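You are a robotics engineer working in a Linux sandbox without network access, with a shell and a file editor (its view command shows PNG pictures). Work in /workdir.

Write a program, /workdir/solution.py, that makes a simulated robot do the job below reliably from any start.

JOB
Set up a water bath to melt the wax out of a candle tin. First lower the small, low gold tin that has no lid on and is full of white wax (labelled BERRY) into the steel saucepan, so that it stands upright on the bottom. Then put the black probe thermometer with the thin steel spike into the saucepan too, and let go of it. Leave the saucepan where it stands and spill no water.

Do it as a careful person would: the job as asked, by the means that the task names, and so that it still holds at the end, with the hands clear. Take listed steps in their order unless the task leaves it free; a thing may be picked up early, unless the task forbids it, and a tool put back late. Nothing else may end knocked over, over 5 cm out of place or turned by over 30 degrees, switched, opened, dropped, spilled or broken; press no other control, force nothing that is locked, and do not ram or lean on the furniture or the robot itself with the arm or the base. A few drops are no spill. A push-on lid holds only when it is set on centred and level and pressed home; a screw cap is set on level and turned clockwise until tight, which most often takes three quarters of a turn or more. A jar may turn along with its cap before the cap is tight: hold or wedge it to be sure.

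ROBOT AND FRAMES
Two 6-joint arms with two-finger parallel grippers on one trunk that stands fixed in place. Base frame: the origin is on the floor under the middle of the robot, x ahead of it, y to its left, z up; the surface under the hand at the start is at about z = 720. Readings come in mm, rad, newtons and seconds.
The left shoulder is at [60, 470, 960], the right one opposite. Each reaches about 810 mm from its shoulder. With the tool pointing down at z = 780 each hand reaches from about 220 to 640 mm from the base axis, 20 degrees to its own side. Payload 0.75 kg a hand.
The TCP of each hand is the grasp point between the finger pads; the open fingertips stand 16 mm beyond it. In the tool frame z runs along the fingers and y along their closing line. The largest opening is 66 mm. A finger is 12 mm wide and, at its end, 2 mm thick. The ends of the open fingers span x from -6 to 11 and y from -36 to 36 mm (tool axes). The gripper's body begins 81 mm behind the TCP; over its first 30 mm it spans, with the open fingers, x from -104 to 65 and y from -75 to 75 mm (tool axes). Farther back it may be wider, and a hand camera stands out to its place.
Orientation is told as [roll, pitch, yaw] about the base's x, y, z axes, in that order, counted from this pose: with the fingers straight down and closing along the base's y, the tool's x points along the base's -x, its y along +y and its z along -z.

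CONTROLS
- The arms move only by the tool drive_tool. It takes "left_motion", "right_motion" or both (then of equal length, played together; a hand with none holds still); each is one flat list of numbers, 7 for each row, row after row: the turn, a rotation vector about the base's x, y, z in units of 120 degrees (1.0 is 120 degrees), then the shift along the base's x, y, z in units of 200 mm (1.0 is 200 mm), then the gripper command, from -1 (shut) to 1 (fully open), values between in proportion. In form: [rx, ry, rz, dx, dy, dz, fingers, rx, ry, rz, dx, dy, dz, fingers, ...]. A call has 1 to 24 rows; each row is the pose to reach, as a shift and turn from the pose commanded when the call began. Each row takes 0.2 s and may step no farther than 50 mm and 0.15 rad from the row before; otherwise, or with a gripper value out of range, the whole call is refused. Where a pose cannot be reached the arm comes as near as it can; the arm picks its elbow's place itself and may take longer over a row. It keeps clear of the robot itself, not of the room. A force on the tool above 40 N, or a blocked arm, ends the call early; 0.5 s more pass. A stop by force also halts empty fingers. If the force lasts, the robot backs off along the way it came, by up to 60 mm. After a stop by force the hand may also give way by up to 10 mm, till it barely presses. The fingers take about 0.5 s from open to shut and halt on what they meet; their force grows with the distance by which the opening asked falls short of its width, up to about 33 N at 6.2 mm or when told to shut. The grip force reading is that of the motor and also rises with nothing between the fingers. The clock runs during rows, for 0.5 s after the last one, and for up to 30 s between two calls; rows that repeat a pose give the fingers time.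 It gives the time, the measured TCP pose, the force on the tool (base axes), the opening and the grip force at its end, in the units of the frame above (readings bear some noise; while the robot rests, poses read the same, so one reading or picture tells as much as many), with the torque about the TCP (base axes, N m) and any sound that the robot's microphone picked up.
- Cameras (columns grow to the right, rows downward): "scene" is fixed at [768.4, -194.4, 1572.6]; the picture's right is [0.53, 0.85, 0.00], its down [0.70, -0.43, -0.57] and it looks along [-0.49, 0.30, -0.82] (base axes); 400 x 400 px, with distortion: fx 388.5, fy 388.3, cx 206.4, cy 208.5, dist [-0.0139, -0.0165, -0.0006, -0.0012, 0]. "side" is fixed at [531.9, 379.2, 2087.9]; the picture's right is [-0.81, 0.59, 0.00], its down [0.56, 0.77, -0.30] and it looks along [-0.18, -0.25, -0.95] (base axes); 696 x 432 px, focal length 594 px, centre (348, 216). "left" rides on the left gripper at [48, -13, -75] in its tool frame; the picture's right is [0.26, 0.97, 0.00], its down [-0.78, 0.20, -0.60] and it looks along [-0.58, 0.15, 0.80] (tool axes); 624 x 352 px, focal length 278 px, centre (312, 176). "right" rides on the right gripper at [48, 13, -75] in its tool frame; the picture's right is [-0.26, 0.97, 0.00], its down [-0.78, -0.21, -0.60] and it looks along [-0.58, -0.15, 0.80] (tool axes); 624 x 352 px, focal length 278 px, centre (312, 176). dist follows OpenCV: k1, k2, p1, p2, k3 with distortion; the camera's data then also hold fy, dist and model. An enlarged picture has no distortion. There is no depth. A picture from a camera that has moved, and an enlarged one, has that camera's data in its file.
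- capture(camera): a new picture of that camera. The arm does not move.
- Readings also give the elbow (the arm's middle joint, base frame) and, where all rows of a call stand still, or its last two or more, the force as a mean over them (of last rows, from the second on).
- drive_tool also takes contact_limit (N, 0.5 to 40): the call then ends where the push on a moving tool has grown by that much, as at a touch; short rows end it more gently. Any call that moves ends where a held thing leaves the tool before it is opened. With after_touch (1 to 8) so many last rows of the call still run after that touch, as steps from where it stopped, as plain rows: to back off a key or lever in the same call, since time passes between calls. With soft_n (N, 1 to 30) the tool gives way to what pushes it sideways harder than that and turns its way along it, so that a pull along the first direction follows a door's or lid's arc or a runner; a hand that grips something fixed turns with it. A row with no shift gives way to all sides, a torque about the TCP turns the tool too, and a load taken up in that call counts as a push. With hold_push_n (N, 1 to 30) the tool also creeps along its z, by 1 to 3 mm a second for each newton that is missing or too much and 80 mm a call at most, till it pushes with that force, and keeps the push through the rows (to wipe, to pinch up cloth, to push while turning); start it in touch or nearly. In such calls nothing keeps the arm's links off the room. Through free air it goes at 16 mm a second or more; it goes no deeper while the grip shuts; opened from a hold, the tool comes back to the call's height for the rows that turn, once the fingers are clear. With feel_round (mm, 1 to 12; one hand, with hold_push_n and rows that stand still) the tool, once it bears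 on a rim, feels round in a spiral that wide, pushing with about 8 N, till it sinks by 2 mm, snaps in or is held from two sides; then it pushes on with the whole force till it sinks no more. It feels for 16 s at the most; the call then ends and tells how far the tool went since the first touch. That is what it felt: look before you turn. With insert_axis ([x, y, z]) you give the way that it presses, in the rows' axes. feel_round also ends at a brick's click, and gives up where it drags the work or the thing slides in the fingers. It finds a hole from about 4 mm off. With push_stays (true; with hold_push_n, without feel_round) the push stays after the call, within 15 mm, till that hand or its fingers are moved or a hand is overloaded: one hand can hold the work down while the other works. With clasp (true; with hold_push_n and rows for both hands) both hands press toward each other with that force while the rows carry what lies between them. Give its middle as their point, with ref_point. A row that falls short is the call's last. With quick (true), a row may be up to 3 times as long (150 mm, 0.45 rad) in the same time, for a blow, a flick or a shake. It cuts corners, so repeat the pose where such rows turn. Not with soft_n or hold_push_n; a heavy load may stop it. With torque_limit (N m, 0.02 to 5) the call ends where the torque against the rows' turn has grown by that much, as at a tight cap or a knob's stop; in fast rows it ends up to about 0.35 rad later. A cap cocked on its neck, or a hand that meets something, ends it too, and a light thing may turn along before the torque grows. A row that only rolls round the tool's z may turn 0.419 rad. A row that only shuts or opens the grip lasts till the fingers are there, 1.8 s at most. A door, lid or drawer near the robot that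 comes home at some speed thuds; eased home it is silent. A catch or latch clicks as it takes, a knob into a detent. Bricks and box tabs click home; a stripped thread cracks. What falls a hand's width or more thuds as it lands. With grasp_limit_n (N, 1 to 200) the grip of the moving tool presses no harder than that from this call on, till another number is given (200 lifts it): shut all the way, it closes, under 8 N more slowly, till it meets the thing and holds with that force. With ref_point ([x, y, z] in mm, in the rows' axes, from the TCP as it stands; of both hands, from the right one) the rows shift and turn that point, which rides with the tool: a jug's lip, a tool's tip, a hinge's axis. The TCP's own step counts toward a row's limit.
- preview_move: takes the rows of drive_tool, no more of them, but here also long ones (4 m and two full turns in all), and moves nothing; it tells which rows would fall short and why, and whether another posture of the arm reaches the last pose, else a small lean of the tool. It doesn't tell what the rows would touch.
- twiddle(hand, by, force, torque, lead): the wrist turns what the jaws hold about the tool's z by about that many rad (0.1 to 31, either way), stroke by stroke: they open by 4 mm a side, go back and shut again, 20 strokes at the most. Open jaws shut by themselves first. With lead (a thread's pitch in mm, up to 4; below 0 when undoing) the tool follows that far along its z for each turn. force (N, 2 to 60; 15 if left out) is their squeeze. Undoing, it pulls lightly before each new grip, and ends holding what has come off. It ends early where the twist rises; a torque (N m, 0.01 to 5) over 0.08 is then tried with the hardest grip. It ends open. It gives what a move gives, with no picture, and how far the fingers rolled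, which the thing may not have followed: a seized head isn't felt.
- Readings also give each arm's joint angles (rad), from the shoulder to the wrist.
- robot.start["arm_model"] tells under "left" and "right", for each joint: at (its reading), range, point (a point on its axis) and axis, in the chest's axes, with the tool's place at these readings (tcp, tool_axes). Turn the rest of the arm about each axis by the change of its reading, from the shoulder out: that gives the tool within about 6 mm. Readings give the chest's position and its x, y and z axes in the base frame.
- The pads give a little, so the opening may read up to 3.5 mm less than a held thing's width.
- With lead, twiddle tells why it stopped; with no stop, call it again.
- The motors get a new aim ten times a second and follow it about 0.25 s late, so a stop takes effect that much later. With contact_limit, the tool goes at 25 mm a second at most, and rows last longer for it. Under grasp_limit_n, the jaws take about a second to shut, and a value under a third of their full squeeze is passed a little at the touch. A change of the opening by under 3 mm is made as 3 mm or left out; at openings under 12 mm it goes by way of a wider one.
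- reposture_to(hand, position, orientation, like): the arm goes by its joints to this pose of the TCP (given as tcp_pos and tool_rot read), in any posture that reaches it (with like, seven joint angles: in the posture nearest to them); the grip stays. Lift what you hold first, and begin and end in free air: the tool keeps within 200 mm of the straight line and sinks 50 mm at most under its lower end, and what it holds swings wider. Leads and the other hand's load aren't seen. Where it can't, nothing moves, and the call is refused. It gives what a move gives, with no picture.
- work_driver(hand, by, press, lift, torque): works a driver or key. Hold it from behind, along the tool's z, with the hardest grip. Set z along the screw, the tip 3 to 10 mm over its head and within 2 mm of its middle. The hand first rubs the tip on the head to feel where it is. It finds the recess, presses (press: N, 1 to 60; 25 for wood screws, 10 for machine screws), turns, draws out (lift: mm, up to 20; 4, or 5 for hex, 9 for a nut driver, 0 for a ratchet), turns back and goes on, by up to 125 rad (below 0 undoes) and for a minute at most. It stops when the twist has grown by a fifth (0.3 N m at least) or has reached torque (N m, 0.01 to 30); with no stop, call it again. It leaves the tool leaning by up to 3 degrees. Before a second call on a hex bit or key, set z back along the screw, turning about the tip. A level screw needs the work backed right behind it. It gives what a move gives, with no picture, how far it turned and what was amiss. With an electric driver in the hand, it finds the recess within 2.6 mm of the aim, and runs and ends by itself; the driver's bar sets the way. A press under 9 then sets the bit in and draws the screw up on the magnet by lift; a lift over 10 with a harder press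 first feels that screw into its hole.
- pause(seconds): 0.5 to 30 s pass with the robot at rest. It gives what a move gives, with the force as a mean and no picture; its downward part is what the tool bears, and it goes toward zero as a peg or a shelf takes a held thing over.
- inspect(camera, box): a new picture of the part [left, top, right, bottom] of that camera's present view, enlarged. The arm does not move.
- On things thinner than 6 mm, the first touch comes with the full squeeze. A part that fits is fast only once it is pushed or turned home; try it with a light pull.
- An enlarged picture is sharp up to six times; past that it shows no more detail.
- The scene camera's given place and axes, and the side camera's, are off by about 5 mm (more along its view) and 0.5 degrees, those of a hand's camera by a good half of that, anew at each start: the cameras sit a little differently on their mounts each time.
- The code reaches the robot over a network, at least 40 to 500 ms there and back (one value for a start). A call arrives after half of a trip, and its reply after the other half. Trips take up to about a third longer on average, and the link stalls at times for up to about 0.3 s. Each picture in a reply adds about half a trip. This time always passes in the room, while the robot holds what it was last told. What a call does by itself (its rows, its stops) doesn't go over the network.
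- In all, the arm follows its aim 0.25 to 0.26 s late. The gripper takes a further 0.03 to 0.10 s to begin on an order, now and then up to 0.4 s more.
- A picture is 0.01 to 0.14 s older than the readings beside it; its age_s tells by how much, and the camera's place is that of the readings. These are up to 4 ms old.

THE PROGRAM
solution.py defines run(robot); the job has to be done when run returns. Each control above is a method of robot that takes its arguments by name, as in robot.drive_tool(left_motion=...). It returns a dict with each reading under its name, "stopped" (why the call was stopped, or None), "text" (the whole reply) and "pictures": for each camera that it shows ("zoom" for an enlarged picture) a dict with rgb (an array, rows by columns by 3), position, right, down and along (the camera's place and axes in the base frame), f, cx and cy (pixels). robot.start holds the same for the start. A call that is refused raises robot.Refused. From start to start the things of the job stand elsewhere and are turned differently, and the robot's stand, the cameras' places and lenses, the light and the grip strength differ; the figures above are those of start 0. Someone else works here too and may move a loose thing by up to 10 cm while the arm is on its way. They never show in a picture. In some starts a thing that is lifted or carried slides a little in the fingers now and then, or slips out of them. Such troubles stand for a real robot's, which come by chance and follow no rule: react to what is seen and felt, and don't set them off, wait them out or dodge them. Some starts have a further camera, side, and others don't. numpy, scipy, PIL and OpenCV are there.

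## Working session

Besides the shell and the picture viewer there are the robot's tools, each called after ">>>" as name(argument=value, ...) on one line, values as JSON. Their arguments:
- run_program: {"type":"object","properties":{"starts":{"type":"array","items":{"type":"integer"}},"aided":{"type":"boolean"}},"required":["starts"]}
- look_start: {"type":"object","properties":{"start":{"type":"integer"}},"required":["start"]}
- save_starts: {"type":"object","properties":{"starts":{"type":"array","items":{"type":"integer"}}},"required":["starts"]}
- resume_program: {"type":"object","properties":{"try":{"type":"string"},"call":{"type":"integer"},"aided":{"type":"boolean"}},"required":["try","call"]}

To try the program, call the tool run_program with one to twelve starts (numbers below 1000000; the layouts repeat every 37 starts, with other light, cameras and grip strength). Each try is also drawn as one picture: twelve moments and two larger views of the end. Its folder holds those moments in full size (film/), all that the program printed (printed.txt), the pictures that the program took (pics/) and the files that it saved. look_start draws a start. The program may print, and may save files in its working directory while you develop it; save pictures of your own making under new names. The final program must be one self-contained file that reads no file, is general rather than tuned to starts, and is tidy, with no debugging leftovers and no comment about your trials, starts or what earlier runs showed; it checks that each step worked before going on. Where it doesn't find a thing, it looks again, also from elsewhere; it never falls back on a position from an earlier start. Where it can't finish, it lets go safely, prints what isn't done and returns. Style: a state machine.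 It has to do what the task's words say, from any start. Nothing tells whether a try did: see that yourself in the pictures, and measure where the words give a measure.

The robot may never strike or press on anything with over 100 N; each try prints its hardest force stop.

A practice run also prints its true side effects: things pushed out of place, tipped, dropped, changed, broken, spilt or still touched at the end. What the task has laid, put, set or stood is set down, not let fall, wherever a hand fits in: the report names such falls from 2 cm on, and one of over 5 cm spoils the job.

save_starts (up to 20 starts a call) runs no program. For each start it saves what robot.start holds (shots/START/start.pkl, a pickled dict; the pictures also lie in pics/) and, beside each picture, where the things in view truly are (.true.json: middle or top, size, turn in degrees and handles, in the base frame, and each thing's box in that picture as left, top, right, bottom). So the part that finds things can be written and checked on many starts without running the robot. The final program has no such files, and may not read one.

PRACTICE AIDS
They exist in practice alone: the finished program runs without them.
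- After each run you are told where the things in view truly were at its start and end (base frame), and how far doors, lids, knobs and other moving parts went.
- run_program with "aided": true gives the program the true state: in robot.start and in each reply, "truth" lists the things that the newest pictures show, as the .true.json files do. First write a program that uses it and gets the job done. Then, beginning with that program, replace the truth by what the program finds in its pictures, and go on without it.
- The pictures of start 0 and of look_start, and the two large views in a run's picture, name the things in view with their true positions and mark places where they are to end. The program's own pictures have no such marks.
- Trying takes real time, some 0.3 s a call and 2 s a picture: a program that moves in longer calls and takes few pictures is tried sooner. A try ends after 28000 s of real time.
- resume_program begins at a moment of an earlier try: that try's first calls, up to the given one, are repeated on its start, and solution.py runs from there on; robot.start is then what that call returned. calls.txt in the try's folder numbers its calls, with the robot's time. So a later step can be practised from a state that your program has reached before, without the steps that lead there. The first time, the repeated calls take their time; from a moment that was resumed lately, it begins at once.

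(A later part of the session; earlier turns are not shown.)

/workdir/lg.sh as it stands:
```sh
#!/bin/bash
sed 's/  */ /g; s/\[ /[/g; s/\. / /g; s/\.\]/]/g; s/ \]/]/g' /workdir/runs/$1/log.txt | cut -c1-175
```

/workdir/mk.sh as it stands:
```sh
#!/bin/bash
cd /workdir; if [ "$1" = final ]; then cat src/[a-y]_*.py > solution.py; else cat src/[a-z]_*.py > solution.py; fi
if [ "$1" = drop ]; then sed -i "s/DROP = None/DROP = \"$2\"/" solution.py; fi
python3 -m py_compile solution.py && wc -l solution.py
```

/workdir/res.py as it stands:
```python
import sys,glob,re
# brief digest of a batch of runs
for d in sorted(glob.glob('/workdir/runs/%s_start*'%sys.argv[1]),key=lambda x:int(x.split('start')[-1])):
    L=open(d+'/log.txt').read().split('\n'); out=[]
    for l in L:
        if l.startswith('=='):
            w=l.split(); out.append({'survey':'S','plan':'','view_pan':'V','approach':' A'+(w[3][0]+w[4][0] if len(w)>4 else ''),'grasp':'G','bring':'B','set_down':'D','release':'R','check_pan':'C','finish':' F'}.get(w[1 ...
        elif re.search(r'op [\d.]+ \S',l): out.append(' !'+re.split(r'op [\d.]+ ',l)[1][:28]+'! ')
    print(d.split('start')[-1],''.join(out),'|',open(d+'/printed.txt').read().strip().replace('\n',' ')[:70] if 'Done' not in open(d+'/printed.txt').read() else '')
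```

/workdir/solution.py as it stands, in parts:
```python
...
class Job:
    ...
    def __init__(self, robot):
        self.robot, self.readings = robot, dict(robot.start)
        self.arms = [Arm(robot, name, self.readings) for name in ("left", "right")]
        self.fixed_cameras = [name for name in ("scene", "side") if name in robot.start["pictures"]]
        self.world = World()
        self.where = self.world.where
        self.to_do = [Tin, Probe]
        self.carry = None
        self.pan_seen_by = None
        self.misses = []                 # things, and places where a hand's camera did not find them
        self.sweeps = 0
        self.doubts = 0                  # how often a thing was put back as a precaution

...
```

View /workdir/v/m1.png

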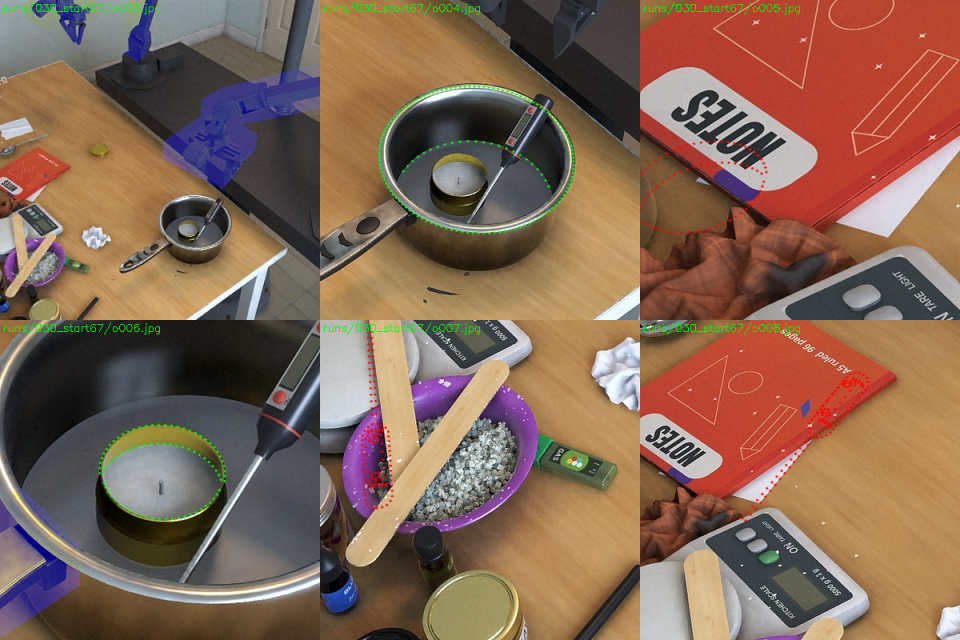

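View /workdir/v/m2.png

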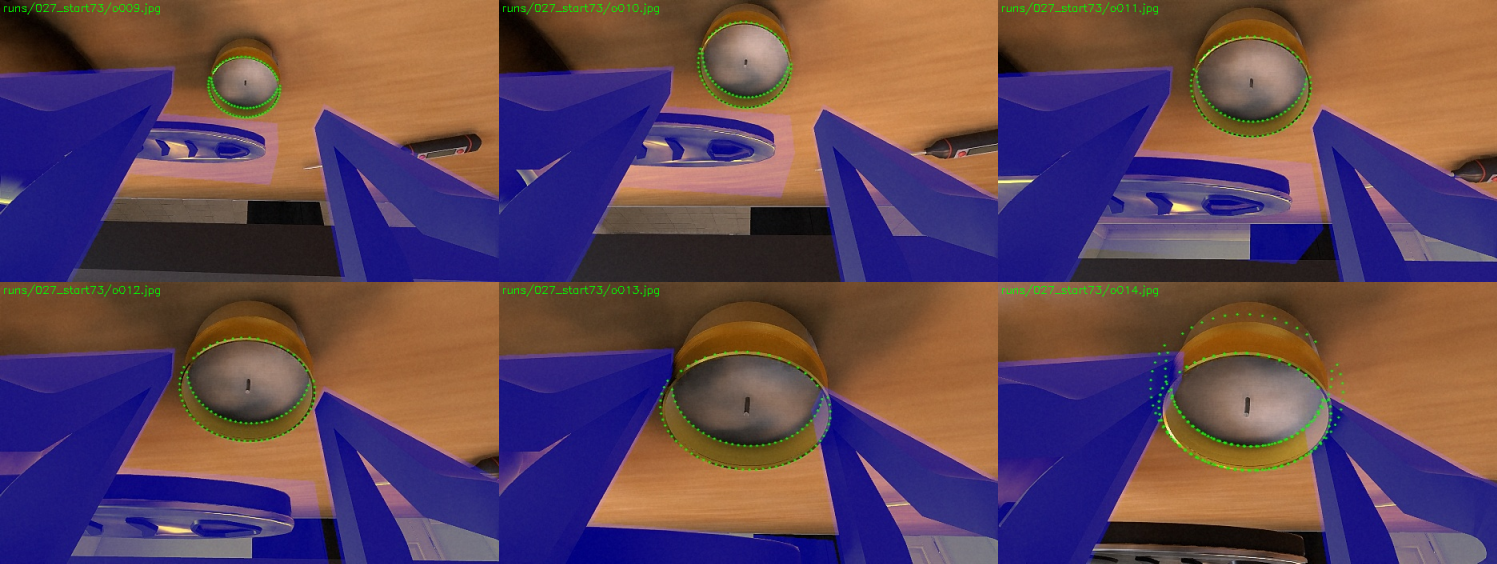

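```bash
cd /workdir && ./mk.sh && sed -i 's/self.to_do = \[Tin, Probe\]/self.to_do = [Probe]/' solution.py
```

```text
1631 solution.py
```

>>> resume_program(try="025_start67", call=172)

```text
start 67: the program ran to its end; ended at 253 s after 58 calls; force stops 0; side effects: none; picture: runs/031_start67/film.png
truly, at the start (base frame, mm): candle tin middle [428.0, -106.0, 738.0], turned 74.0 degrees; saucepan top [341.0, 191.0, 726.0], turned 2.0 degrees; probe thermometer middle [502.0, -118.0, 728.0], turned 85.0 degrees; saucepan middle [413.0, 193.0, 763.0], turned 2.0 degrees; tin lid middle [350.0, -300.0, 726.0], turned -90.0 degrees; crumpled tissue middle [555.0, 24.0, 729.0], its own corners [[528.0, 60.0, 726.0], [534.0, -3.0, 720.0], [582.0, -6.0, 720.0], [576.0, 49.0, 721.0]], 61% lying open; scale power button middle [657.0, -133.0, 744.0], slid to -0.0 (shut 0.0, open 1.0); scale tare button middle [659.0, -150.0, 744.0], slid to -0.0 (shut 0.0, open 1.0); scale light button middle [662.0, -167.0, 744.0], slid to -0.0 (shut 0.0, open 1.0)
truly, at the end (base frame, mm): candle tin middle [347.0, 174.0, 744.0], turned -3.0 degrees; saucepan top [341.0, 191.0, 726.0], turned 2.0 degrees; probe thermometer middle [328.0, 208.0, 774.0], turned 14.0 degrees; saucepan middle [413.0, 193.0, 763.0], turned 2.0 degrees; thermometer power button middle [269.0, 189.0, 819.0], slid to -0.0 (shut 0.0, open 1.0); thermometer hold button middle [300.0, 197.0, 801.0], slid to -0.0 (shut 0.0, open 1.0); tin lid middle [350.0, -300.0, 726.0], turned -90.0 degrees; fresh tissue middle [529.0, -600.0, 721.0], its own corners [[480.0, -545.0, 721.0], [470.0, -644.0, 720.0], [573.0, -655.0, 720.0], [582.0, -556.0, 720.0]], 100% lying open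; spoon middle [540.0, -485.0, 729.0], turned 6.0 degrees; notebook cover middle [588.0, -340.0, 726.0], turned to -0.0 degrees (shut 0.0, open 178.0); notebook middle [588.0, -340.0, 723.0], turned -76.0 degrees
truly, parts that move: scale power button slides from 0 (shut) to 1 (open) mm: -0 at the start, -0 to -0 on the way, -0 at the end; scale tare button slides from 0 (shut) to 1 (open) mm: -0 at the start, -0 to -0 on the way, -0 at the end; scale light button slides from 0 (shut) to 1 (open) mm: -0 at the start, -0 to -0 on the way, -0 at the end; thermometer power button slides from 0 (shut) to 1 (open) mm: -0 at the start, -0 to -0 on the way, -0 at the end; thermometer hold button slides from 0 (shut) to 1 (open) mm: -0 at the start, -0 to -0 on the way, -0 at the end; notebook cover turns from 0 (shut) to 178 (open) degrees: -0 at the start, -0 to -0 on the way, -0 at the end; gas knob turns from 0 (shut) to -120 (open) degrees: -0 at the start, -0 to -0 on the way, -0 at the end; lighter button slides from 0 (shut) to 4 (open) mm: -0 at the start, -0 to -0 on the way, -0 at the end
resumed ['left', 'right', 'scene', 'side']
Done: the tin stands in the saucepan and the thermometer leans in it.
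t253 surveys 2 approaches 0 grasps 0 search search recover
```

```bash
cd /workdir && ./lg.sh 031_start67 | grep -E '==|fit' | tail -14 | cut -c1-150; ./lg.sh 029_start71 | grep -E '==|fit' | sed -n '/check_pan/,$p' | head -48 | cut -c1-130; ./mk.sh
```

```text
 fit o034 therm NO sup 0.26 seen 1.00 [742.9 96.4 730.3] d [-11.1 0.4 10.3] n [-6.1 -4] yaw 37
 fit o035 therm NO sup 0.13 seen 0.93 [316.4 203.8 710] d [8.4 9.8 -10] n [2.2 1.4] yaw 28
 fit o035 therm NO sup 0.24 seen 0.67 [288.9 259.4 727.4] d [0.9 3.4 7.4] n [-0.1 -0.2] yaw 73
 fit o035 therm NO sup 0.10 seen 1.00 [426.9 214.3 717.3] d [-11.1 -15.7 -2.7] n [0.2 0.1] yaw -158
== recover t243
 fit o036 sauce ok sup 0.92 seen 0.75 [345.5 195.9 724.5] d [13 4.5 4.5] n [-0.3 -0.5] yaw 2
 fit o036 therm ok sup 0.60 seen 1.00 [278.3 195.4 800.3] d [-0 -2 1.1] n [27.9 6.2] yaw 15
== plan t247
== check_pan t247
 fit o037 sauce ok sup 0.96 seen 0.79 [345.7 194.2 723.5] d [1.2 -0 -0.6] n [-0.2 -0.1] yaw 2
 fit o037 candl ok sup 0.92 seen 1.00 [353.3 176.8 727.6] d [2.1 -0.5 -1.7] n [-1.9 -0.2] yaw -0
 fit o037 therm ok sup 0.55 seen 1.00 [278.5 194.8 800.9] d [-0.4 -0.1 1.4] n [28.2 6.3] yaw 15
 fit o037 therm ok sup 0.56 seen 1.00 [279.1 194.6 799.3] d [0.1 -2.4 0.9] n [27.7 7.4] yaw 15
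== finish t249
== check_pan t78 left candle tin cost 1.9 src [379.2 22.9 719] hold [5.3 -0.4 25.5] [0.6 7.2 -0.1] place [424.2 310.5 725.4] -90 s
 fit o026 sauce ok sup 0.94 seen 0.79 [422.4 281.6 720.5] d [-1.7 -4.9 1.1] n [2.5 1.1] yaw -162
 fit o026 candl ok sup 0.93 seen 1.00 [427.4 311.2 723.4] d [0.2 -1.6 -1.8] n [-0.4 1.1] yaw 0
== plan t81 left thermometer cost 1.9 src [379.2 22.9 719] hold [5.3 -0.4 25.5] [0.6 7.2 -0.1] place [424.2 310.5 725.4] -90 skew 
== approach t87 right thermometer cost 6.7 src [325.2 -113.1 720] hold [1.7 0 19.1] [0 -7 0] place [300 0 720] 0 skew [2.3 -2.5 0]
 fit o027 therm NO sup 0.20 seen 1.00 [321.8 -108.6 722.9] d [-3.4 4.5 2.9] n [0 0] yaw 93
 fit o027 therm NO sup 0.21 seen 1.00 [323.9 -102.8 716.1] d [-1.3 10.3 -3.9] n [0 0] yaw 97
 fit o027 therm ok sup 0.70 seen 1.00 [323.2 -32.4 717.3] d [0 6.7 -2.7] n [0 0] yaw 97
== plan t92 right thermometer cost 6.7 src [323.2 -32.4 717.3] hold [1.7 0 19.1] [0 -7 0] place [300 0 720] 0 skew [2.3 -2.5 0]
== approach t92 right thermometer cost 6.7 src [323.2 -32.4 717.3] hold [1.7 0 19.1] [0 -7 0] place [300 0 720] 0 skew [2.3 -2.5 0
 fit o028 therm ok sup 0.89 seen 1.00 [327.7 -34.1 718.2] d [4.5 -1.8 0.8] n [0 0] yaw 97
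 fit o029 therm ok sup 0.87 seen 0.96 [327.7 -33.3 715.5] d [0 0.9 -2.7] n [0.3 -2] yaw 98
 fit o030 therm ok sup 0.72 seen 0.98 [327.1 -34.5 715.3] d [-1 1.7 -0] n [0.1 -0.8] yaw 98
 fit o030 therm ok sup 0.73 seen 0.98 [327.1 -34.3 715] d [-1 1.9 -0.2] n [0.2 -1.1] yaw 98
 fit o030 therm ok sup 0.74 seen 0.98 [327.1 -34.1 714.8] d [1 0 -0.5] n [0.2 -1.3] yaw 98
 fit o031 therm ok sup 0.62 seen 1.00 [326.7 -34 715.2] d [-0.6 1.2 -0] n [0 0] yaw 98
 fit o031 therm ok sup 0.70 seen 0.45 [328.1 -60.3 729.7] d [0.9 -25.1 14.4] n [0 0] yaw -82
 fit o031 therm NO sup 0.39 seen 1.00 [326.3 72.3 695.2] d [-9 25.5 -20] n [0 0] yaw -82
 fit o031 therm NO sup 0.53 seen 0.24 [372.3 168.1 726.6] d [-18.9 -14.7 11.3] n [0 0] yaw -1
== grasp t111 right thermometer cost 6.7 src [326.7 -34 715.2] hold [1.7 0 19.1] [0 -7 0] place [300 0 720] 0 skew [0.4 -0.4 -0]
 fit o032 therm ok sup 0.62 seen 0.98 [326.7 -33.9 751.2] d [-0.1 -1.1 1.7] n [-0.2 1.3] yaw 97
 fit o032 therm ok sup 0.63 seen 0.98 [326.7 -33.5 750.9] d [-0.1 -0.8 4.1] n [-0.1 0.9] yaw 98
 fit o032 therm ok sup 0.53 seen 0.96 [326.7 -34.3 751.9] d [-0.1 -1.5 2.3] n [-1.8 13.1] yaw 96
== bring t117 right thermometer cost 6.7 src [326.7 -34 715.2] hold [-0.7 -0.3 18.1] [0.3 -8.3 0.7] place [300 0 720] 0 skew [0.4 
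 fit o033 therm ok sup 0.97 seen 0.98 [299.2 4.7 755.4] d [-0.9 -0.1 -0.3] n [0.5 -0] yaw 1
 fit o033 therm ok sup 0.97 seen 0.98 [299.6 4.6 755] d [-0.5 -0.2 2.1] n [0.2 -0] yaw 1
 fit o033 therm ok sup 0.63 seen 0.96 [301 4.7 755.9] d [0.9 -0.1 0.3] n [9 -0.1] yaw -1
== set_down t122 right thermometer cost 6.7 src [326.7 -34 715.2] hold [-0.2 -0.2 18.4] [0.2 -9.5 -0.2] place [300 0 715.2] 0 skew
 fit o034 therm ok sup 0.95 seen 0.98 [298.1 0.1 723.9] d [-0 -0 0] n [0.7 -0.1] yaw 0
 fit o034 therm ok sup 0.95 seen 0.98 [298.3 0.1 723.8] d [0.1 -0 2.7] n [0.5 -0.1] yaw 0
 fit o034 therm ok sup 0.63 seen 0.96 [300.1 0 724.4] d [1.9 -0.1 0.5] n [9 -0.1] yaw -1
== release t127 right thermometer cost 6.7 src [326.7 -34 715.2] hold [-0.1 -0.2 18.4] [0.2 -9.6 -0.2] place [300 0 715.2] 0 skew 
 fit o035 therm ok sup 0.89 seen 0.98 [299.8 -5.2 719.5] d [-0 -7.1 -0] n [0 0] yaw 3
== plan t131 right thermometer cost 6.7 src [326.7 -34 715.2] hold [-0.1 -0.2 18.4] [0.2 -9.6 -0.2] place [300 0 715.2] 0 skew [0.
== approach t138 left thermometer cost 3.7 src [299.8 -5.2 719.5] hold [1.7 0 19.1] [0 -7 0] place [497.4 291 794.3] -165 skew [2 
 fit o036 therm ok sup 0.81 seen 1.00 [296.3 1.2 719] d [-3.4 6.5 -0.5] n [0 0] yaw 3
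 fit o037 therm ok sup 0.79 seen 0.99 [297.9 0.1 716.6] d [1.6 -1.2 -2.4] n [-2.5 -0.1] yaw 3
 fit o037 therm ok sup 0.81 seen 0.99 [298 0.1 716.5] d [1.7 -1.1 -2.5] n [-2.5 -0.1] yaw 3
 fit o037 therm ok sup 0.79 seen 0.99 [298 0.1 716.6] d [-0.4 2.9 -2.4] n [-2.5 -0.2] yaw 3
 fit o038 therm ok sup 0.84 seen 1.00 [294.5 -0.3 718.1] d [0.3 -0.2 1.8] n [1.2 0.1] yaw 3
 fit o039 therm ok sup 0.86 seen 1.00 [295.8 -0.7 718.7] d [0.4 -0.5 0.5] n [0 0] yaw 3
== grasp t151 left thermometer cost 3.7 src [295.8 -0.7 718.7] hold [1.7 0 19.1] [0 -7 0] place [497.4 291 794.3] -165 skew [0.8 0
 fit o040 therm ok sup 0.95 seen 0.98 [295 -2.2 754.9] d [-0.5 -0 0.6] n [0.8 -0] yaw 4
 fit o040 therm ok sup 0.95 seen 0.98 [295.2 -2.1 754.7] d [-0.3 0 3.2] n [0.6 -0] yaw 4
 fit o040 therm ok sup 0.61 seen 0.94 [296.6 -2.1 755.3] d [1.2 0 1] n [9.8 0.5] yaw 5
== bring t154 left thermometer cost 3.7 src [295.8 -0.7 718.7] hold [1.6 -0 18.1] [-0.4 -7.6 0.1] place [497.4 291 794.3] -165 ske
 fit o041 therm ok sup 0.87 seen 0.98 [349.2 287.7 913.2] d [-1.1 -0 -1.1] n [28.3 -4.9] yaw -14
 fit o041 therm ok sup 0.89 seen 0.98 [349.4 287.8 912.4] d [-0.9 -0 0.9] n [27.8 -4.7] yaw -14
1631 solution.py
```

>>> run_program(starts=[101,102,103,104,105,106,107,108,109,110])

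```text
start 101: the program ran to its end; ended at 215 s after 196 calls; force stops 0; side effects: none; picture: runs/032_start101/film.png
truly, at the start (base frame, mm): candle tin middle [425.0, -74.0, 738.0], turned 85.0 degrees; saucepan top [386.0, 107.0, 726.0], turned 148.0 degrees; probe thermometer middle [292.0, -154.0, 728.0], turned 109.0 degrees; saucepan middle [325.0, 145.0, 763.0], turned 148.0 degrees; tin lid middle [350.0, -350.0, 726.0], turned -90.0 degrees; spoon middle [540.0, -535.0, 729.0], turned 6.0 degrees; notebook cover middle [588.0, -390.0, 726.0], turned to -0.0 degrees (shut 0.0, open 178.0); notebook middle [588.0, -390.0, 723.0], turned -75.0 degrees; fresh tissue middle [529.0, -650.0, 721.0], its own corners [[481.0, -595.0, 721.0], [470.0, -694.0, 720.0], [573.0, -705.0, 720.0], [582.0, -605.0, 720.0]], 100% lying open; crumpled tissue middle [555.0, -26.0, 729.0], its own corners [[528.0, 10.0, 726.0], [534.0, -53.0, 720.0], [582.0, -56.0, 720.0], [576.0, -1.0, 721.0]], 61% lying open; lighter middle [644.0, 18.0, 726.0], turned -60.0 degrees; tin lid middle [695.0, -650.0, 769.0], turned -50.0 degrees; tin lid middle [745.0, -565.0, 769.0], turned -90.0 degrees
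truly, at the end (base frame, mm): candle tin middle [362.0, 97.0, 744.0], turned 54.0 degrees; saucepan top [386.0, 107.0, 726.0], turned 148.0 degrees; probe thermometer middle [393.0, 119.0, 773.0], turned -61.0 degrees; saucepan middle [325.0, 145.0, 763.0], turned 148.0 degrees; tin lid middle [350.0, -350.0, 726.0], turned -90.0 degrees; thermometer power button middle [364.0, 173.0, 818.0], slid to -0.0 (shut 0.0, open 1.0); thermometer hold button middle [379.0, 144.0, 800.0], slid to -0.0 (shut 0.0, open 1.0); spoon middle [540.0, -535.0, 729.0], turned 6.0 degrees; fresh tissue middle [529.0, -650.0, 721.0], its own corners [[481.0, -595.0, 721.0], [470.0, -694.0, 720.0], [573.0, -705.0, 720.0], [582.0, -605.0, 720.0]], 100% lying open; notebook cover middle [588.0, -390.0, 726.0], turned to -0.0 degrees (shut 0.0, open 178.0); notebook middle [588.0, -390.0, 723.0], turned -75.0 degrees
truly, parts that move: notebook cover turns from 0 (shut) to 178 (open) degrees: -0 at the start, -0 to -0 on the way, -0 at the end; thermometer power button slides from 0 (shut) to 1 (open) mm: -0 at the start, -0 to -0 on the way, -0 at the end; thermometer hold button slides from 0 (shut) to 1 (open) mm: -0 at the start, -0 to -0 on the way, -0 at the end; scale power button slides from 0 (shut) to 1 (open) mm: -0 at the start, -0 to -0 on the way, -0 at the end; scale tare button slides from 0 (shut) to 1 (open) mm: -0 at the start, -0 to -0 on the way, -0 at the end; scale light button slides from 0 (shut) to 1 (open) mm: -0 at the start, -0 to -0 on the way, -0 at the end; lighter button slides from 0 (shut) to 4 (open) mm: -0 at the start, -0 to -0 on the way, -0 at the end; gas knob turns from 0 (shut) to -120 (open) degrees: -0 at the start, -0 to -0 on the way, -0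 at the end
The candle tin is not in the fingers; looking for it again.
Done: the tin stands in the saucepan and the thermometer leans in it.
t215 surveys 2 approaches 6 grasps 5 lost search

start 102: the program ran to its end; ended at 181 s after 166 calls; force stops 0; side effects: none; picture: runs/032_start102/film.png
truly, at the start (base frame, mm): candle tin middle [324.0, -179.0, 738.0], turned 2.0 degrees; saucepan top [308.0, 141.0, 726.0], turned 60.0 degrees; probe thermometer middle [431.0, -333.0, 728.0], turned -75.0 degrees; saucepan middle [344.0, 203.0, 763.0], turned 60.0 degrees; tin lid middle [350.0, -300.0, 726.0], turned -90.0 degrees; notebook cover middle [588.0, -340.0, 726.0], turned to -0.0 degrees (shut 0.0, open 178.0); notebook middle [588.0, -340.0, 723.0], turned -75.0 degrees; paper tissue middle [615.0, -287.0, 720.0], its own corners [[543.0, -273.0, 720.0], [597.0, -358.0, 720.0], [687.0, -301.0, 720.0], [633.0, -216.0, 720.0]], 100% lying open; scale tare button middle [660.0, -150.0, 744.0], slid to -0.0 (shut 0.0, open 1.0); scale power button middle [657.0, -133.0, 744.0], slid to -0.0 (shut 0.0, open 1.0); scale light button middle [662.0, -167.0, 744.0], slid to -0.0 (shut 0.0, open 1.0); crumpled tissue middle [555.0, 24.0, 729.0], its own corners [[528.0, 60.0, 726.0], [534.0, -3.0, 720.0], [582.0, -6.0, 720.0], [576.0, 49.0, 721.0]], 61% lying open; rag middle [701.0, -224.0, 730.0], its own corners [[655.0, -192.0, 724.0], [675.0, -253.0, 722.0], [739.0, -259.0, 725.0], [738.0, -193.0, 726.0]], 54% lying open
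truly, at the end (base frame, mm): candle tin middle [282.0, 140.0, 744.0], turned -45.0 degrees; saucepan top [308.0, 141.0, 726.0], turned 60.0 degrees; probe thermometer middle [316.0, 151.0, 773.0], turned -73.0 degrees; saucepan middle [344.0, 203.0, 763.0], turned 60.0 degrees; thermometer power button middle [297.0, 210.0, 818.0], slid to -0.0 (shut 0.0, open 1.0); tin lid middle [350.0, -300.0, 726.0], turned -90.0 degrees; thermometer hold button middle [306.0, 179.0, 800.0], slid to -0.0 (shut 0.0, open 1.0); fresh tissue middle [529.0, -600.0, 721.0], its own corners [[481.0, -545.0, 721.0], [470.0, -644.0, 720.0], [573.0, -655.0, 720.0], [582.0, -555.0, 720.0]], 100% lying open; spoon middle [540.0, -485.0, 729.0], turned 6.0 degrees
truly, parts that move: notebook cover turns from 0 (shut) to 178 (open) degrees: -0 at the start, -0 to -0 on the way, -0 at the end; scale tare button slides from 0 (shut) to 1 (open) mm: -0 at the start, -0 to -0 on the way, -0 at the end; scale power button slides from 0 (shut) to 1 (open) mm: -0 at the start, -0 to -0 on the way, -0 at the end; scale light button slides from 0 (shut) to 1 (open) mm: -0 at the start, -0 to -0 on the way, -0 at the end; thermometer power button slides from 0 (shut) to 1 (open) mm: -0 at the start, -0 to -0 on the way, -0 at the end; thermometer hold button slides from 0 (shut) to 1 (open) mm: -0 at the start, -0 to -0 on the way, -0 at the end; lighter button slides from 0 (shut) to 4 (open) mm: -0 at the start, -0 to -0 on the way, -0 at the end
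Done: the tin stands in the saucepan and the thermometer leans in it.
t181 surveys 2 approaches 5 grasps 4 search

start 103: the program ran to its end; ended at 237 s after 199 calls; force stops 0; side effects: none; picture: runs/032_start103/film.png
truly, at the start (base frame, mm): candle tin middle [536.0, -111.0, 738.0], turned 146.0 degrees; saucepan top [418.0, 238.0, 726.0], turned -91.0 degrees; probe thermometer middle [337.0, -158.0, 728.0], turned -96.0 degrees; saucepan middle [417.0, 166.0, 763.0], turned -91.0 degrees; tin lid middle [400.0, -300.0, 726.0], turned -90.0 degrees; crumpled tissue middle [605.0, 24.0, 729.0], its own corners [[578.0, 60.0, 726.0], [584.0, -3.0, 720.0], [632.0, -6.0, 720.0], [626.0, 49.0, 721.0]], 61% lying open
truly, at the end (base frame, mm): candle tin middle [403.0, 263.0, 744.0], turned 150.0 degrees; saucepan top [418.0, 238.0, 726.0], turned -91.0 degrees; probe thermometer middle [435.0, 231.0, 773.0], turned -137.0 degrees; saucepan middle [417.0, 166.0, 763.0], turned -91.0 degrees; tin lid middle [400.0, -300.0, 726.0], turned -90.0 degrees
truly, parts that move: thermometer hold button slides from 0 (shut) to 1 (open) mm: -0 at the start, -0 to -0 on the way, -0 at the end; thermometer power button slides from 0 (shut) to 1 (open) mm: -0 at the start, -0 to -0 on the way, -0 at the end; scale power button slides from 0 (shut) to 1 (open) mm: -0 at the start, -0 to -0 on the way, -0 at the end; scale tare button slides from 0 (shut) to 1 (open) mm: -0 at the start, -0 to -0 on the way, -0 at the end; scale light button slides from 0 (shut) to 1 (open) mm: -0 at the start, -0 to -0 on the way, -0 at the end; notebook cover turns from 0 (shut) to 178 (open) degrees: -0 at the start, -0 to -0 on the way, -0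 at the end; lighter button slides from 0 (shut) to 4 (open) mm: -0 at the start, -0 to -0 on the way, -0 at the end; gas knob turns from 0 (shut) to -120 (open) degrees: -0 at the start, -0 to -0 on the way, -0 at the end
The thermometer is not in the fingers; looking for it again.
Done: the tin stands in the saucepan and the thermometer leans in it.
t237 surveys 2 approaches 7 grasps 4 lost search

start 104: the program ran to its end; ended at 204 s after 178 calls; force stops 0; side effects: none; picture: runs/032_start104/film.png
truly, at the start (base frame, mm): candle tin middle [428.0, -106.0, 738.0], turned 74.0 degrees; saucepan top [341.0, 191.0, 726.0], turned 2.0 degrees; probe thermometer middle [502.0, -118.0, 728.0], turned 85.0 degrees; saucepan middle [413.0, 193.0, 763.0], turned 2.0 degrees; crumpled tissue middle [555.0, 24.0, 729.0], its own corners [[528.0, 60.0, 726.0], [534.0, -3.0, 720.0], [582.0, -6.0, 720.0], [576.0, 49.0, 721.0]], 61% lying open; lighter middle [644.0, 68.0, 726.0], turned -60.0 degrees; tin lid middle [350.0, -300.0, 726.0], turned -90.0 degrees; black pen middle [702.0, 210.0, 725.0], turned 111.0 degrees; lighter button middle [667.0, 40.0, 726.0], slid to -0.0 (shut 0.0, open 4.0)
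truly, at the end (base frame, mm): candle tin middle [340.0, 221.0, 744.0], turned 28.0 degrees; saucepan top [341.0, 191.0, 726.0], turned 2.0 degrees; probe thermometer middle [333.0, 184.0, 773.0], turned -3.0 degrees; saucepan middle [413.0, 193.0, 763.0], turned 2.0 degrees; thermometer power button middle [272.0, 188.0, 817.0], slid to -0.0 (shut 0.0, open 1.0); thermometer hold button middle [304.0, 186.0, 800.0], slid to -0.0 (shut 0.0, open 1.0); tin lid middle [350.0, -300.0, 726.0], turned -90.0 degrees; spoon middle [540.0, -485.0, 729.0], turned 6.0 degrees; fresh tissue middle [529.0, -600.0, 721.0], its own corners [[480.0, -545.0, 721.0], [470.0, -644.0, 720.0], [573.0, -655.0, 720.0], [582.0, -556.0, 720.0]], 100% lying open
truly, parts that move: lighter button slides from 0 (shut) to 4 (open) mm: -0 at the start, -0 to -0 on the way, -0 at the end; thermometer hold button slides from 0 (shut) to 1 (open) mm: -0 at the start, -0 to -0 on the way, -0 at the end; thermometer power button slides from 0 (shut) to 1 (open) mm: -0 at the start, -0 to -0 on the way, -0 at the end; scale power button slides from 0 (shut) to 1 (open) mm: -0 at the start, -0 to -0 on the way, -0 at the end; scale tare button slides from 0 (shut) to 1 (open) mm: -0 at the start, -0 to -0 on the way, -0 at the end; scale light button slides from 0 (shut) to 1 (open) mm: -0 at the start, -0 to -0 on the way, -0 at the end; notebook cover turns from 0 (shut) to 178 (open) degrees: -0 at the start, -0 to -0 on the way, -0 at the end; gas knob turns from 0 (shut) to -120 (open) degrees: -0 at the start, -0 to -0 on the way, -0 at the end
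The candle tin is not in the fingers; looking for it again.
Done: the tin stands in the saucepan and the thermometer leans in it.
t204 surveys 2 approaches 5 grasps 5 lost search

start 105: the program ran to its end; ended at 162 s after 135 calls; force stops 0; side effects: none; picture: runs/032_start105/film.png
truly, at the start (base frame, mm): candle tin middle [379.0, -69.0, 738.0], turned -81.0 degrees; saucepan top [409.0, 184.0, 726.0], turned 135.0 degrees; probe thermometer middle [546.0, -64.0, 728.0], turned 16.0 degrees; saucepan middle [358.0, 235.0, 763.0], turned 135.0 degrees; thermometer power button middle [473.0, -84.0, 738.0], slid to -0.0 (shut 0.0, open 1.0); tin lid middle [400.0, -250.0, 726.0], turned -90.0 degrees; crumpled tissue middle [605.0, 74.0, 729.0], its own corners [[578.0, 110.0, 726.0], [584.0, 47.0, 720.0], [632.0, 44.0, 720.0], [626.0, 99.0, 721.0]], 61% lying open
truly, at the end (base frame, mm): candle tin middle [416.0, 208.0, 744.0], turned -21.0 degrees; saucepan top [409.0, 184.0, 726.0], turned 135.0 degrees; probe thermometer middle [400.0, 177.0, 773.0], turned -15.0 degrees; saucepan middle [358.0, 235.0, 763.0], turned 135.0 degrees; thermometer power button middle [340.0, 194.0, 818.0], slid to -0.0 (shut 0.0, open 1.0); thermometer hold button middle [372.0, 185.0, 800.0], slid to -0.0 (shut 0.0, open 1.0); tin lid middle [400.0, -250.0, 726.0], turned -90.0 degrees; fresh tissue middle [579.0, -550.0, 721.0], its own corners [[530.0, -495.0, 721.0], [520.0, -594.0, 720.0], [623.0, -605.0, 720.0], [632.0, -506.0, 720.0]], 100% lying open
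truly, parts that move: thermometer power button slides from 0 (shut) to 1 (open) mm: -0 at the start, -0 to -0 on the way, -0 at the end; thermometer hold button slides from 0 (shut) to 1 (open) mm: -0 at the start, -0 to -0 on the way, -0 at the end; scale power button slides from 0 (shut) to 1 (open) mm: -0 at the start, -0 to -0 on the way, -0 at the end; scale tare button slides from 0 (shut) to 1 (open) mm: -0 at the start, -0 to -0 on the way, -0 at the end; scale light button slides from 0 (shut) to 1 (open) mm: -0 at the start, -0 to -0 on the way, -0 at the end; notebook cover turns from 0 (shut) to 178 (open) degrees: -0 at the start, -0 to -0 on the way, -0 at the end; lighter button slides from 0 (shut) to 4 (open) mm: -0 at the start, -0 to -0 on the way, -0 at the end
Done: the tin stands in the saucepan and the thermometer leans in it.
t162 surveys 1 approaches 4 grasps 3

start 106: the program ran to its end; ended at 147 s after 130 calls; force stops 0; side effects: none; picture: runs/032_start106/film.png
truly, at the start (base frame, mm): candle tin middle [348.0, -43.0, 738.0], turned -62.0 degrees; saucepan top [439.0, 167.0, 726.0], turned 107.0 degrees; probe thermometer middle [246.0, -186.0, 728.0], turned -119.0 degrees; saucepan middle [418.0, 236.0, 763.0], turned 107.0 degrees; crumpled tissue middle [605.0, 74.0, 729.0], its own corners [[578.0, 110.0, 726.0], [584.0, 47.0, 720.0], [632.0, 44.0, 720.0], [626.0, 99.0, 721.0]], 61% lying open; tin lid middle [400.0, -250.0, 726.0], turned -90.0 degrees; lighter middle [694.0, 118.0, 726.0], turned -60.0 degrees
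truly, at the end (base frame, mm): candle tin middle [450.0, 191.0, 744.0], turned -23.0 degrees; saucepan top [439.0, 167.0, 726.0], turned 107.0 degrees; probe thermometer middle [425.0, 161.0, 773.0], turned -38.0 degrees; saucepan middle [418.0, 236.0, 763.0], turned 107.0 degrees; thermometer power button middle [377.0, 200.0, 818.0], slid to -0.0 (shut 0.0, open 1.0); thermometer hold button middle [403.0, 180.0, 800.0], slid to -0.0 (shut 0.0, open 1.0); tin lid middle [400.0, -250.0, 726.0], turned -90.0 degrees; fresh tissue middle [579.0, -550.0, 721.0], its own corners [[530.0, -495.0, 721.0], [520.0, -594.0, 720.0], [623.0, -605.0, 720.0], [632.0, -506.0, 720.0]], 100% lying open
truly, parts that move: thermometer power button slides from 0 (shut) to 1 (open) mm: -0 at the start, -0 to -0 on the way, -0 at the end; thermometer hold button slides from 0 (shut) to 1 (open) mm: -0 at the start, -0 to -0 on the way, -0 at the end; scale power button slides from 0 (shut) to 1 (open) mm: -0 at the start, -0 to -0 on the way, -0 at the end; scale tare button slides from 0 (shut) to 1 (open) mm: -0 at the start, -0 to -0 on the way, -0 at the end; scale light button slides from 0 (shut) to 1 (open) mm: -0 at the start, -0 to -0 on the way, -0 at the end; notebook cover turns from 0 (shut) to 178 (open) degrees: -0 at the start, -0 to -0 on the way, -0 at the end; lighter button slides from 0 (shut) to 4 (open) mm: -0 at the start, -0 to -0 on the way, -0 at the end
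Done: the tin stands in the saucepan and the thermometer leans in it.
t147 surveys 1 approaches 4 grasps 3

start 107: the program ran to its end; ended at 124 s after 115 calls; force stops 0; side effects: none; picture: runs/032_start107/film.png
truly, at the start (base frame, mm): candle tin middle [269.0, 28.0, 738.0], turned -48.0 degrees; saucepan top [341.0, 222.0, 726.0], turned 88.0 degrees; probe thermometer middle [430.0, -168.0, 728.0], turned -83.0 degrees; saucepan middle [344.0, 294.0, 763.0], turned 88.0 degrees; tin lid middle [350.0, -250.0, 726.0], turned -90.0 degrees; crumpled tissue middle [555.0, 74.0, 729.0], its own corners [[528.0, 110.0, 726.0], [534.0, 47.0, 720.0], [582.0, 44.0, 720.0], [576.0, 99.0, 721.0]], 61% lying open
truly, at the end (base frame, mm): candle tin middle [319.0, 221.0, 744.0], turned -47.0 degrees; saucepan top [347.0, 230.0, 726.0], turned 90.0 degrees; probe thermometer middle [362.0, 217.0, 773.0], turned 76.0 degrees; saucepan middle [347.0, 302.0, 763.0], turned 90.0 degrees; thermometer hold button middle [354.0, 189.0, 801.0], slid to -0.0 (shut 0.0, open 1.0); thermometer power button middle [347.0, 158.0, 819.0], slid to -0.0 (shut 0.0, open 1.0); tin lid middle [350.0, -250.0, 726.0], turned -90.0 degrees; fresh tissue middle [529.0, -550.0, 721.0], its own corners [[481.0, -495.0, 721.0], [470.0, -594.0, 720.0], [573.0, -605.0, 720.0], [582.0, -505.0, 720.0]], 100% lying open; spoon middle [540.0, -435.0, 729.0], turned 6.0 degrees
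truly, parts that move: thermometer power button slides from 0 (shut) to 1 (open) mm: -0 at the start, -0 to -0 on the way, -0 at the end; thermometer hold button slides from 0 (shut) to 1 (open) mm: -0 at the start, -0 to -0 on the way, -0 at the end; scale power button slides from 0 (shut) to 1 (open) mm: -0 at the start, -0 to -0 on the way, -0 at the end; scale tare button slides from 0 (shut) to 1 (open) mm: -0 at the start, -0 to -0 on the way, -0 at the end; scale light button slides from 0 (shut) to 1 (open) mm: -0 at the start, -0 to -0 on the way, -0 at the end; notebook cover turns from 0 (shut) to 178 (open) degrees: -0 at the start, -0 to -0 on the way, -0 at the end
Done: the tin stands in the saucepan and the thermometer leans in it.
t124 surveys 1 approaches 3 grasps 3

start 108: the program ran to its end; ended at 169 s after 151 calls; force stops 0; side effects: none; picture: runs/032_start108/film.png
truly, at the start (base frame, mm): candle tin middle [412.0, -49.0, 738.0], turned 64.0 degrees; saucepan top [427.0, 283.0, 726.0], turned -162.0 degrees; probe thermometer middle [311.0, -65.0, 728.0], turned 96.0 degrees; saucepan middle [359.0, 260.0, 763.0], turned -162.0 degrees; tin lid middle [350.0, -250.0, 726.0], turned -90.0 degrees; crumpled tissue middle [555.0, 74.0, 729.0], its own corners [[528.0, 110.0, 726.0], [534.0, 47.0, 720.0], [582.0, 44.0, 720.0], [576.0, 99.0, 721.0]], 61% lying open
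truly, at the end (base frame, mm): candle tin middle [404.0, 296.0, 744.0], turned 66.0 degrees; saucepan top [427.0, 283.0, 726.0], turned -162.0 degrees; probe thermometer middle [430.0, 272.0, 773.0], turned 54.0 degrees; saucepan middle [359.0, 260.0, 763.0], turned -162.0 degrees; thermometer hold button middle [412.0, 249.0, 800.0], slid to -0.0 (shut 0.0, open 1.0); thermometer power button middle [392.0, 222.0, 818.0], slid to -0.0 (shut 0.0, open 1.0); tin lid middle [350.0, -250.0, 726.0], turned -90.0 degrees; fresh tissue middle [529.0, -550.0, 721.0], its own corners [[480.0, -495.0, 721.0], [470.0, -594.0, 720.0], [573.0, -605.0, 720.0], [582.0, -506.0, 720.0]], 100% lying open; spoon middle [540.0, -435.0, 729.0], turned 6.0 degrees
truly, parts that move: thermometer hold button slides from 0 (shut) to 1 (open) mm: -0 at the start, -0 to -0 on the way, -0 at the end; thermometer power button slides from 0 (shut) to 1 (open) mm: -0 at the start, -0 to -0 on the way, -0 at the end; scale power button slides from 0 (shut) to 1 (open) mm: -0 at the start, -0 to -0 on the way, -0 at the end; scale tare button slides from 0 (shut) to 1 (open) mm: -0 at the start, -0 to -0 on the way, -0 at the end; scale light button slides from 0 (shut) to 1 (open) mm: -0 at the start, -0 to -0 on the way, -0 at the end; notebook cover turns from 0 (shut) to 178 (open) degrees: -0 at the start, -0 to -0 on the way, -0 at the end; lighter button slides from 0 (shut) to 4 (open) mm: -0 at the start, -0 to -0 on the way, -0 at the end; gas knob turns from 0 (shut) to -120 (open) degrees: -0 at the start, -0 to -0 on the way, -0 at the end
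Done: the tin stands in the saucepan and the thermometer leans in it.
t168 surveys 1 approaches 4 grasps 4

start 109: the program ran to its end; ended at 149 s after 153 calls; force stops 0; side effects: none; picture: runs/032_start109/film.png
truly, at the start (base frame, mm): candle tin middle [538.0, -155.0, 738.0], turned 158.0 degrees; saucepan top [337.0, 48.0, 726.0], turned 102.0 degrees; probe thermometer middle [271.0, -129.0, 728.0], turned 169.0 degrees; saucepan middle [322.0, 118.0, 763.0], turned 102.0 degrees; tin lid middle [400.0, -350.0, 726.0], turned -90.0 degrees
truly, at the end (base frame, mm): candle tin middle [328.0, 29.0, 744.0], turned 159.0 degrees; saucepan top [339.0, 47.0, 726.0], turned 104.0 degrees; probe thermometer middle [347.0, 57.0, 773.0], turned 173.0 degrees; saucepan middle [321.0, 117.0, 763.0], turned 104.0 degrees; tin lid middle [400.0, -350.0, 726.0], turned -90.0 degrees
truly, parts that move: thermometer power button slides from 0 (shut) to 1 (open) mm: -0 at the start, -0 to -0 on the way, -0 at the end; thermometer hold button slides from 0 (shut) to 1 (open) mm: -0 at the start, -0 to -0 on the way, -0 at the end; scale power button slides from 0 (shut) to 1 (open) mm: -0 at the start, -0 to -0 on the way, -0 at the end; scale tare button slides from 0 (shut) to 1 (open) mm: -0 at the start, -0 to -0 on the way, -0 at the end; scale light button slides from 0 (shut) to 1 (open) mm: -0 at the start, -0 to -0 on the way, -0 at the end; notebook cover turns from 0 (shut) to 178 (open) degrees: -0 at the start, -0 to -0 on the way, -0 at the end; lighter button slides from 0 (shut) to 4 (open) mm: -0 at the start, -0 to -0 on the way, -0 at the end
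The candle tin is not in the fingers; looking for it again.
Done: the tin stands in the saucepan and the thermometer leans in it.
t149 surveys 4 approaches 5 grasps 4 put_back lost search search

start 110: the program ran to its end; ended at 245 s after 190 calls; force stops 0; side effects: none; picture: runs/032_start110/film.png
truly, at the start (base frame, mm): candle tin middle [463.0, -42.0, 738.0], turned 7.0 degrees; saucepan top [380.0, 291.0, 726.0], turned -94.0 degrees; probe thermometer middle [278.0, -94.0, 728.0], turned 106.0 degrees; saucepan middle [375.0, 219.0, 763.0], turned -94.0 degrees; crumpled tissue middle [555.0, 24.0, 729.0], its own corners [[528.0, 60.0, 726.0], [534.0, -3.0, 720.0], [582.0, -6.0, 720.0], [576.0, 49.0, 721.0]], 61% lying open; tin lid middle [350.0, -300.0, 726.0], turned -90.0 degrees
truly, at the end (base frame, mm): candle tin middle [374.0, 326.0, 744.0], turned 25.0 degrees; saucepan top [375.0, 296.0, 726.0], turned -92.0 degrees; probe thermometer middle [366.0, 279.0, 773.0], turned -3.0 degrees; saucepan middle [373.0, 224.0, 763.0], turned -92.0 degrees; thermometer power button middle [305.0, 284.0, 819.0], slid to -0.0 (shut 0.0, open 1.0); thermometer hold button middle [337.0, 282.0, 800.0], slid to -0.0 (shut 0.0, open 1.0); tin lid middle [350.0, -300.0, 726.0], turned -90.0 degrees; fresh tissue middle [529.0, -600.0, 721.0], its own corners [[481.0, -545.0, 721.0], [470.0, -644.0, 720.0], [573.0, -655.0, 720.0], [582.0, -555.0, 720.0]], 100% lying open; spoon middle [540.0, -485.0, 729.0], turned 6.0 degrees
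truly, parts that move: thermometer hold button slides from 0 (shut) to 1 (open) mm: -0 at the start, -0 to -0 on the way, -0 at the end; thermometer power button slides from 0 (shut) to 1 (open) mm: -0 at the start, -0 to -0 on the way, -0 at the end; scale power button slides from 0 (shut) to 1 (open) mm: -0 at the start, -0 to -0 on the way, -0 at the end; scale tare button slides from 0 (shut) to 1 (open) mm: -0 at the start, -0 to -0 on the way, -0 at the end; scale light button slides from 0 (shut) to 1 (open) mm: -0 at the start, -0 to -0 on the way, -0 at the end; lighter button slides from 0 (shut) to 4 (open) mm: -0 at the start, -0 to -0 on the way, -0 at the end; notebook cover turns from 0 (shut) to 178 (open) degrees: -0 at the start, -0 to -0 on the way, -0 at the end; gas knob turns from 0 (shut) to -120 (open) degrees: -0 at the start, -0 to -0 on the way, -0 at the end
The candle tin is not in the fingers; looking for it again.
Done: the tin stands in the saucepan and the thermometer leans in it.
t244 surveys 2 approaches 6 grasps 5 lost search
```

```bash
cd /workdir && cp -r src src_v8 && python3 res.py 032
```

```text
101 S ArcGB !stopped in row 3 (right hand!  <lost> <search>S ArcV ArcGBDR AlcGBDRC ArtGBDR AltGBDRC F | 
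102 S ArcGBDRV AlcGBDRC Art <search>S ArtGBDR AltGBDRC F | 
103 S ArcGBDRV AlcGBDRC AltG !stopped in row 2 (left hand)!  <lost> <search>S Art Art Art AltGBDRC F | 
104 S ArcG !stopped in row 2 (right hand!  <lost> <search>S ArcGBDRV AlcGBDRC ArtGBDR AltGBDRC F | 
105 S ArcV AlcGBDRC ArtGBDR AltGBDRC F | 
106 S ArcV AlcGBDRC ArtGBDR AltGBDRC F | 
107 SV AlcGBDRC ArtGBDR AltGBDRC F | 
108 S ArcGBDRV AlcGBDRC ArtGBDR AltGBDRC F | 
109 SV ArcG <put_back> !stopped in row 1 (right hand! RS ArcGB !stopped in row 3 (right hand!  <lost> <search>S Arc <search>S ArcGBDRC ArtGBDRC F | 
110 S Arc ArcGBDRV AlcGB !stopped in row 4 (left hand)!  <lost> <search>S AlcGBDRC ArtGBDR AltGBDRC F | 
```

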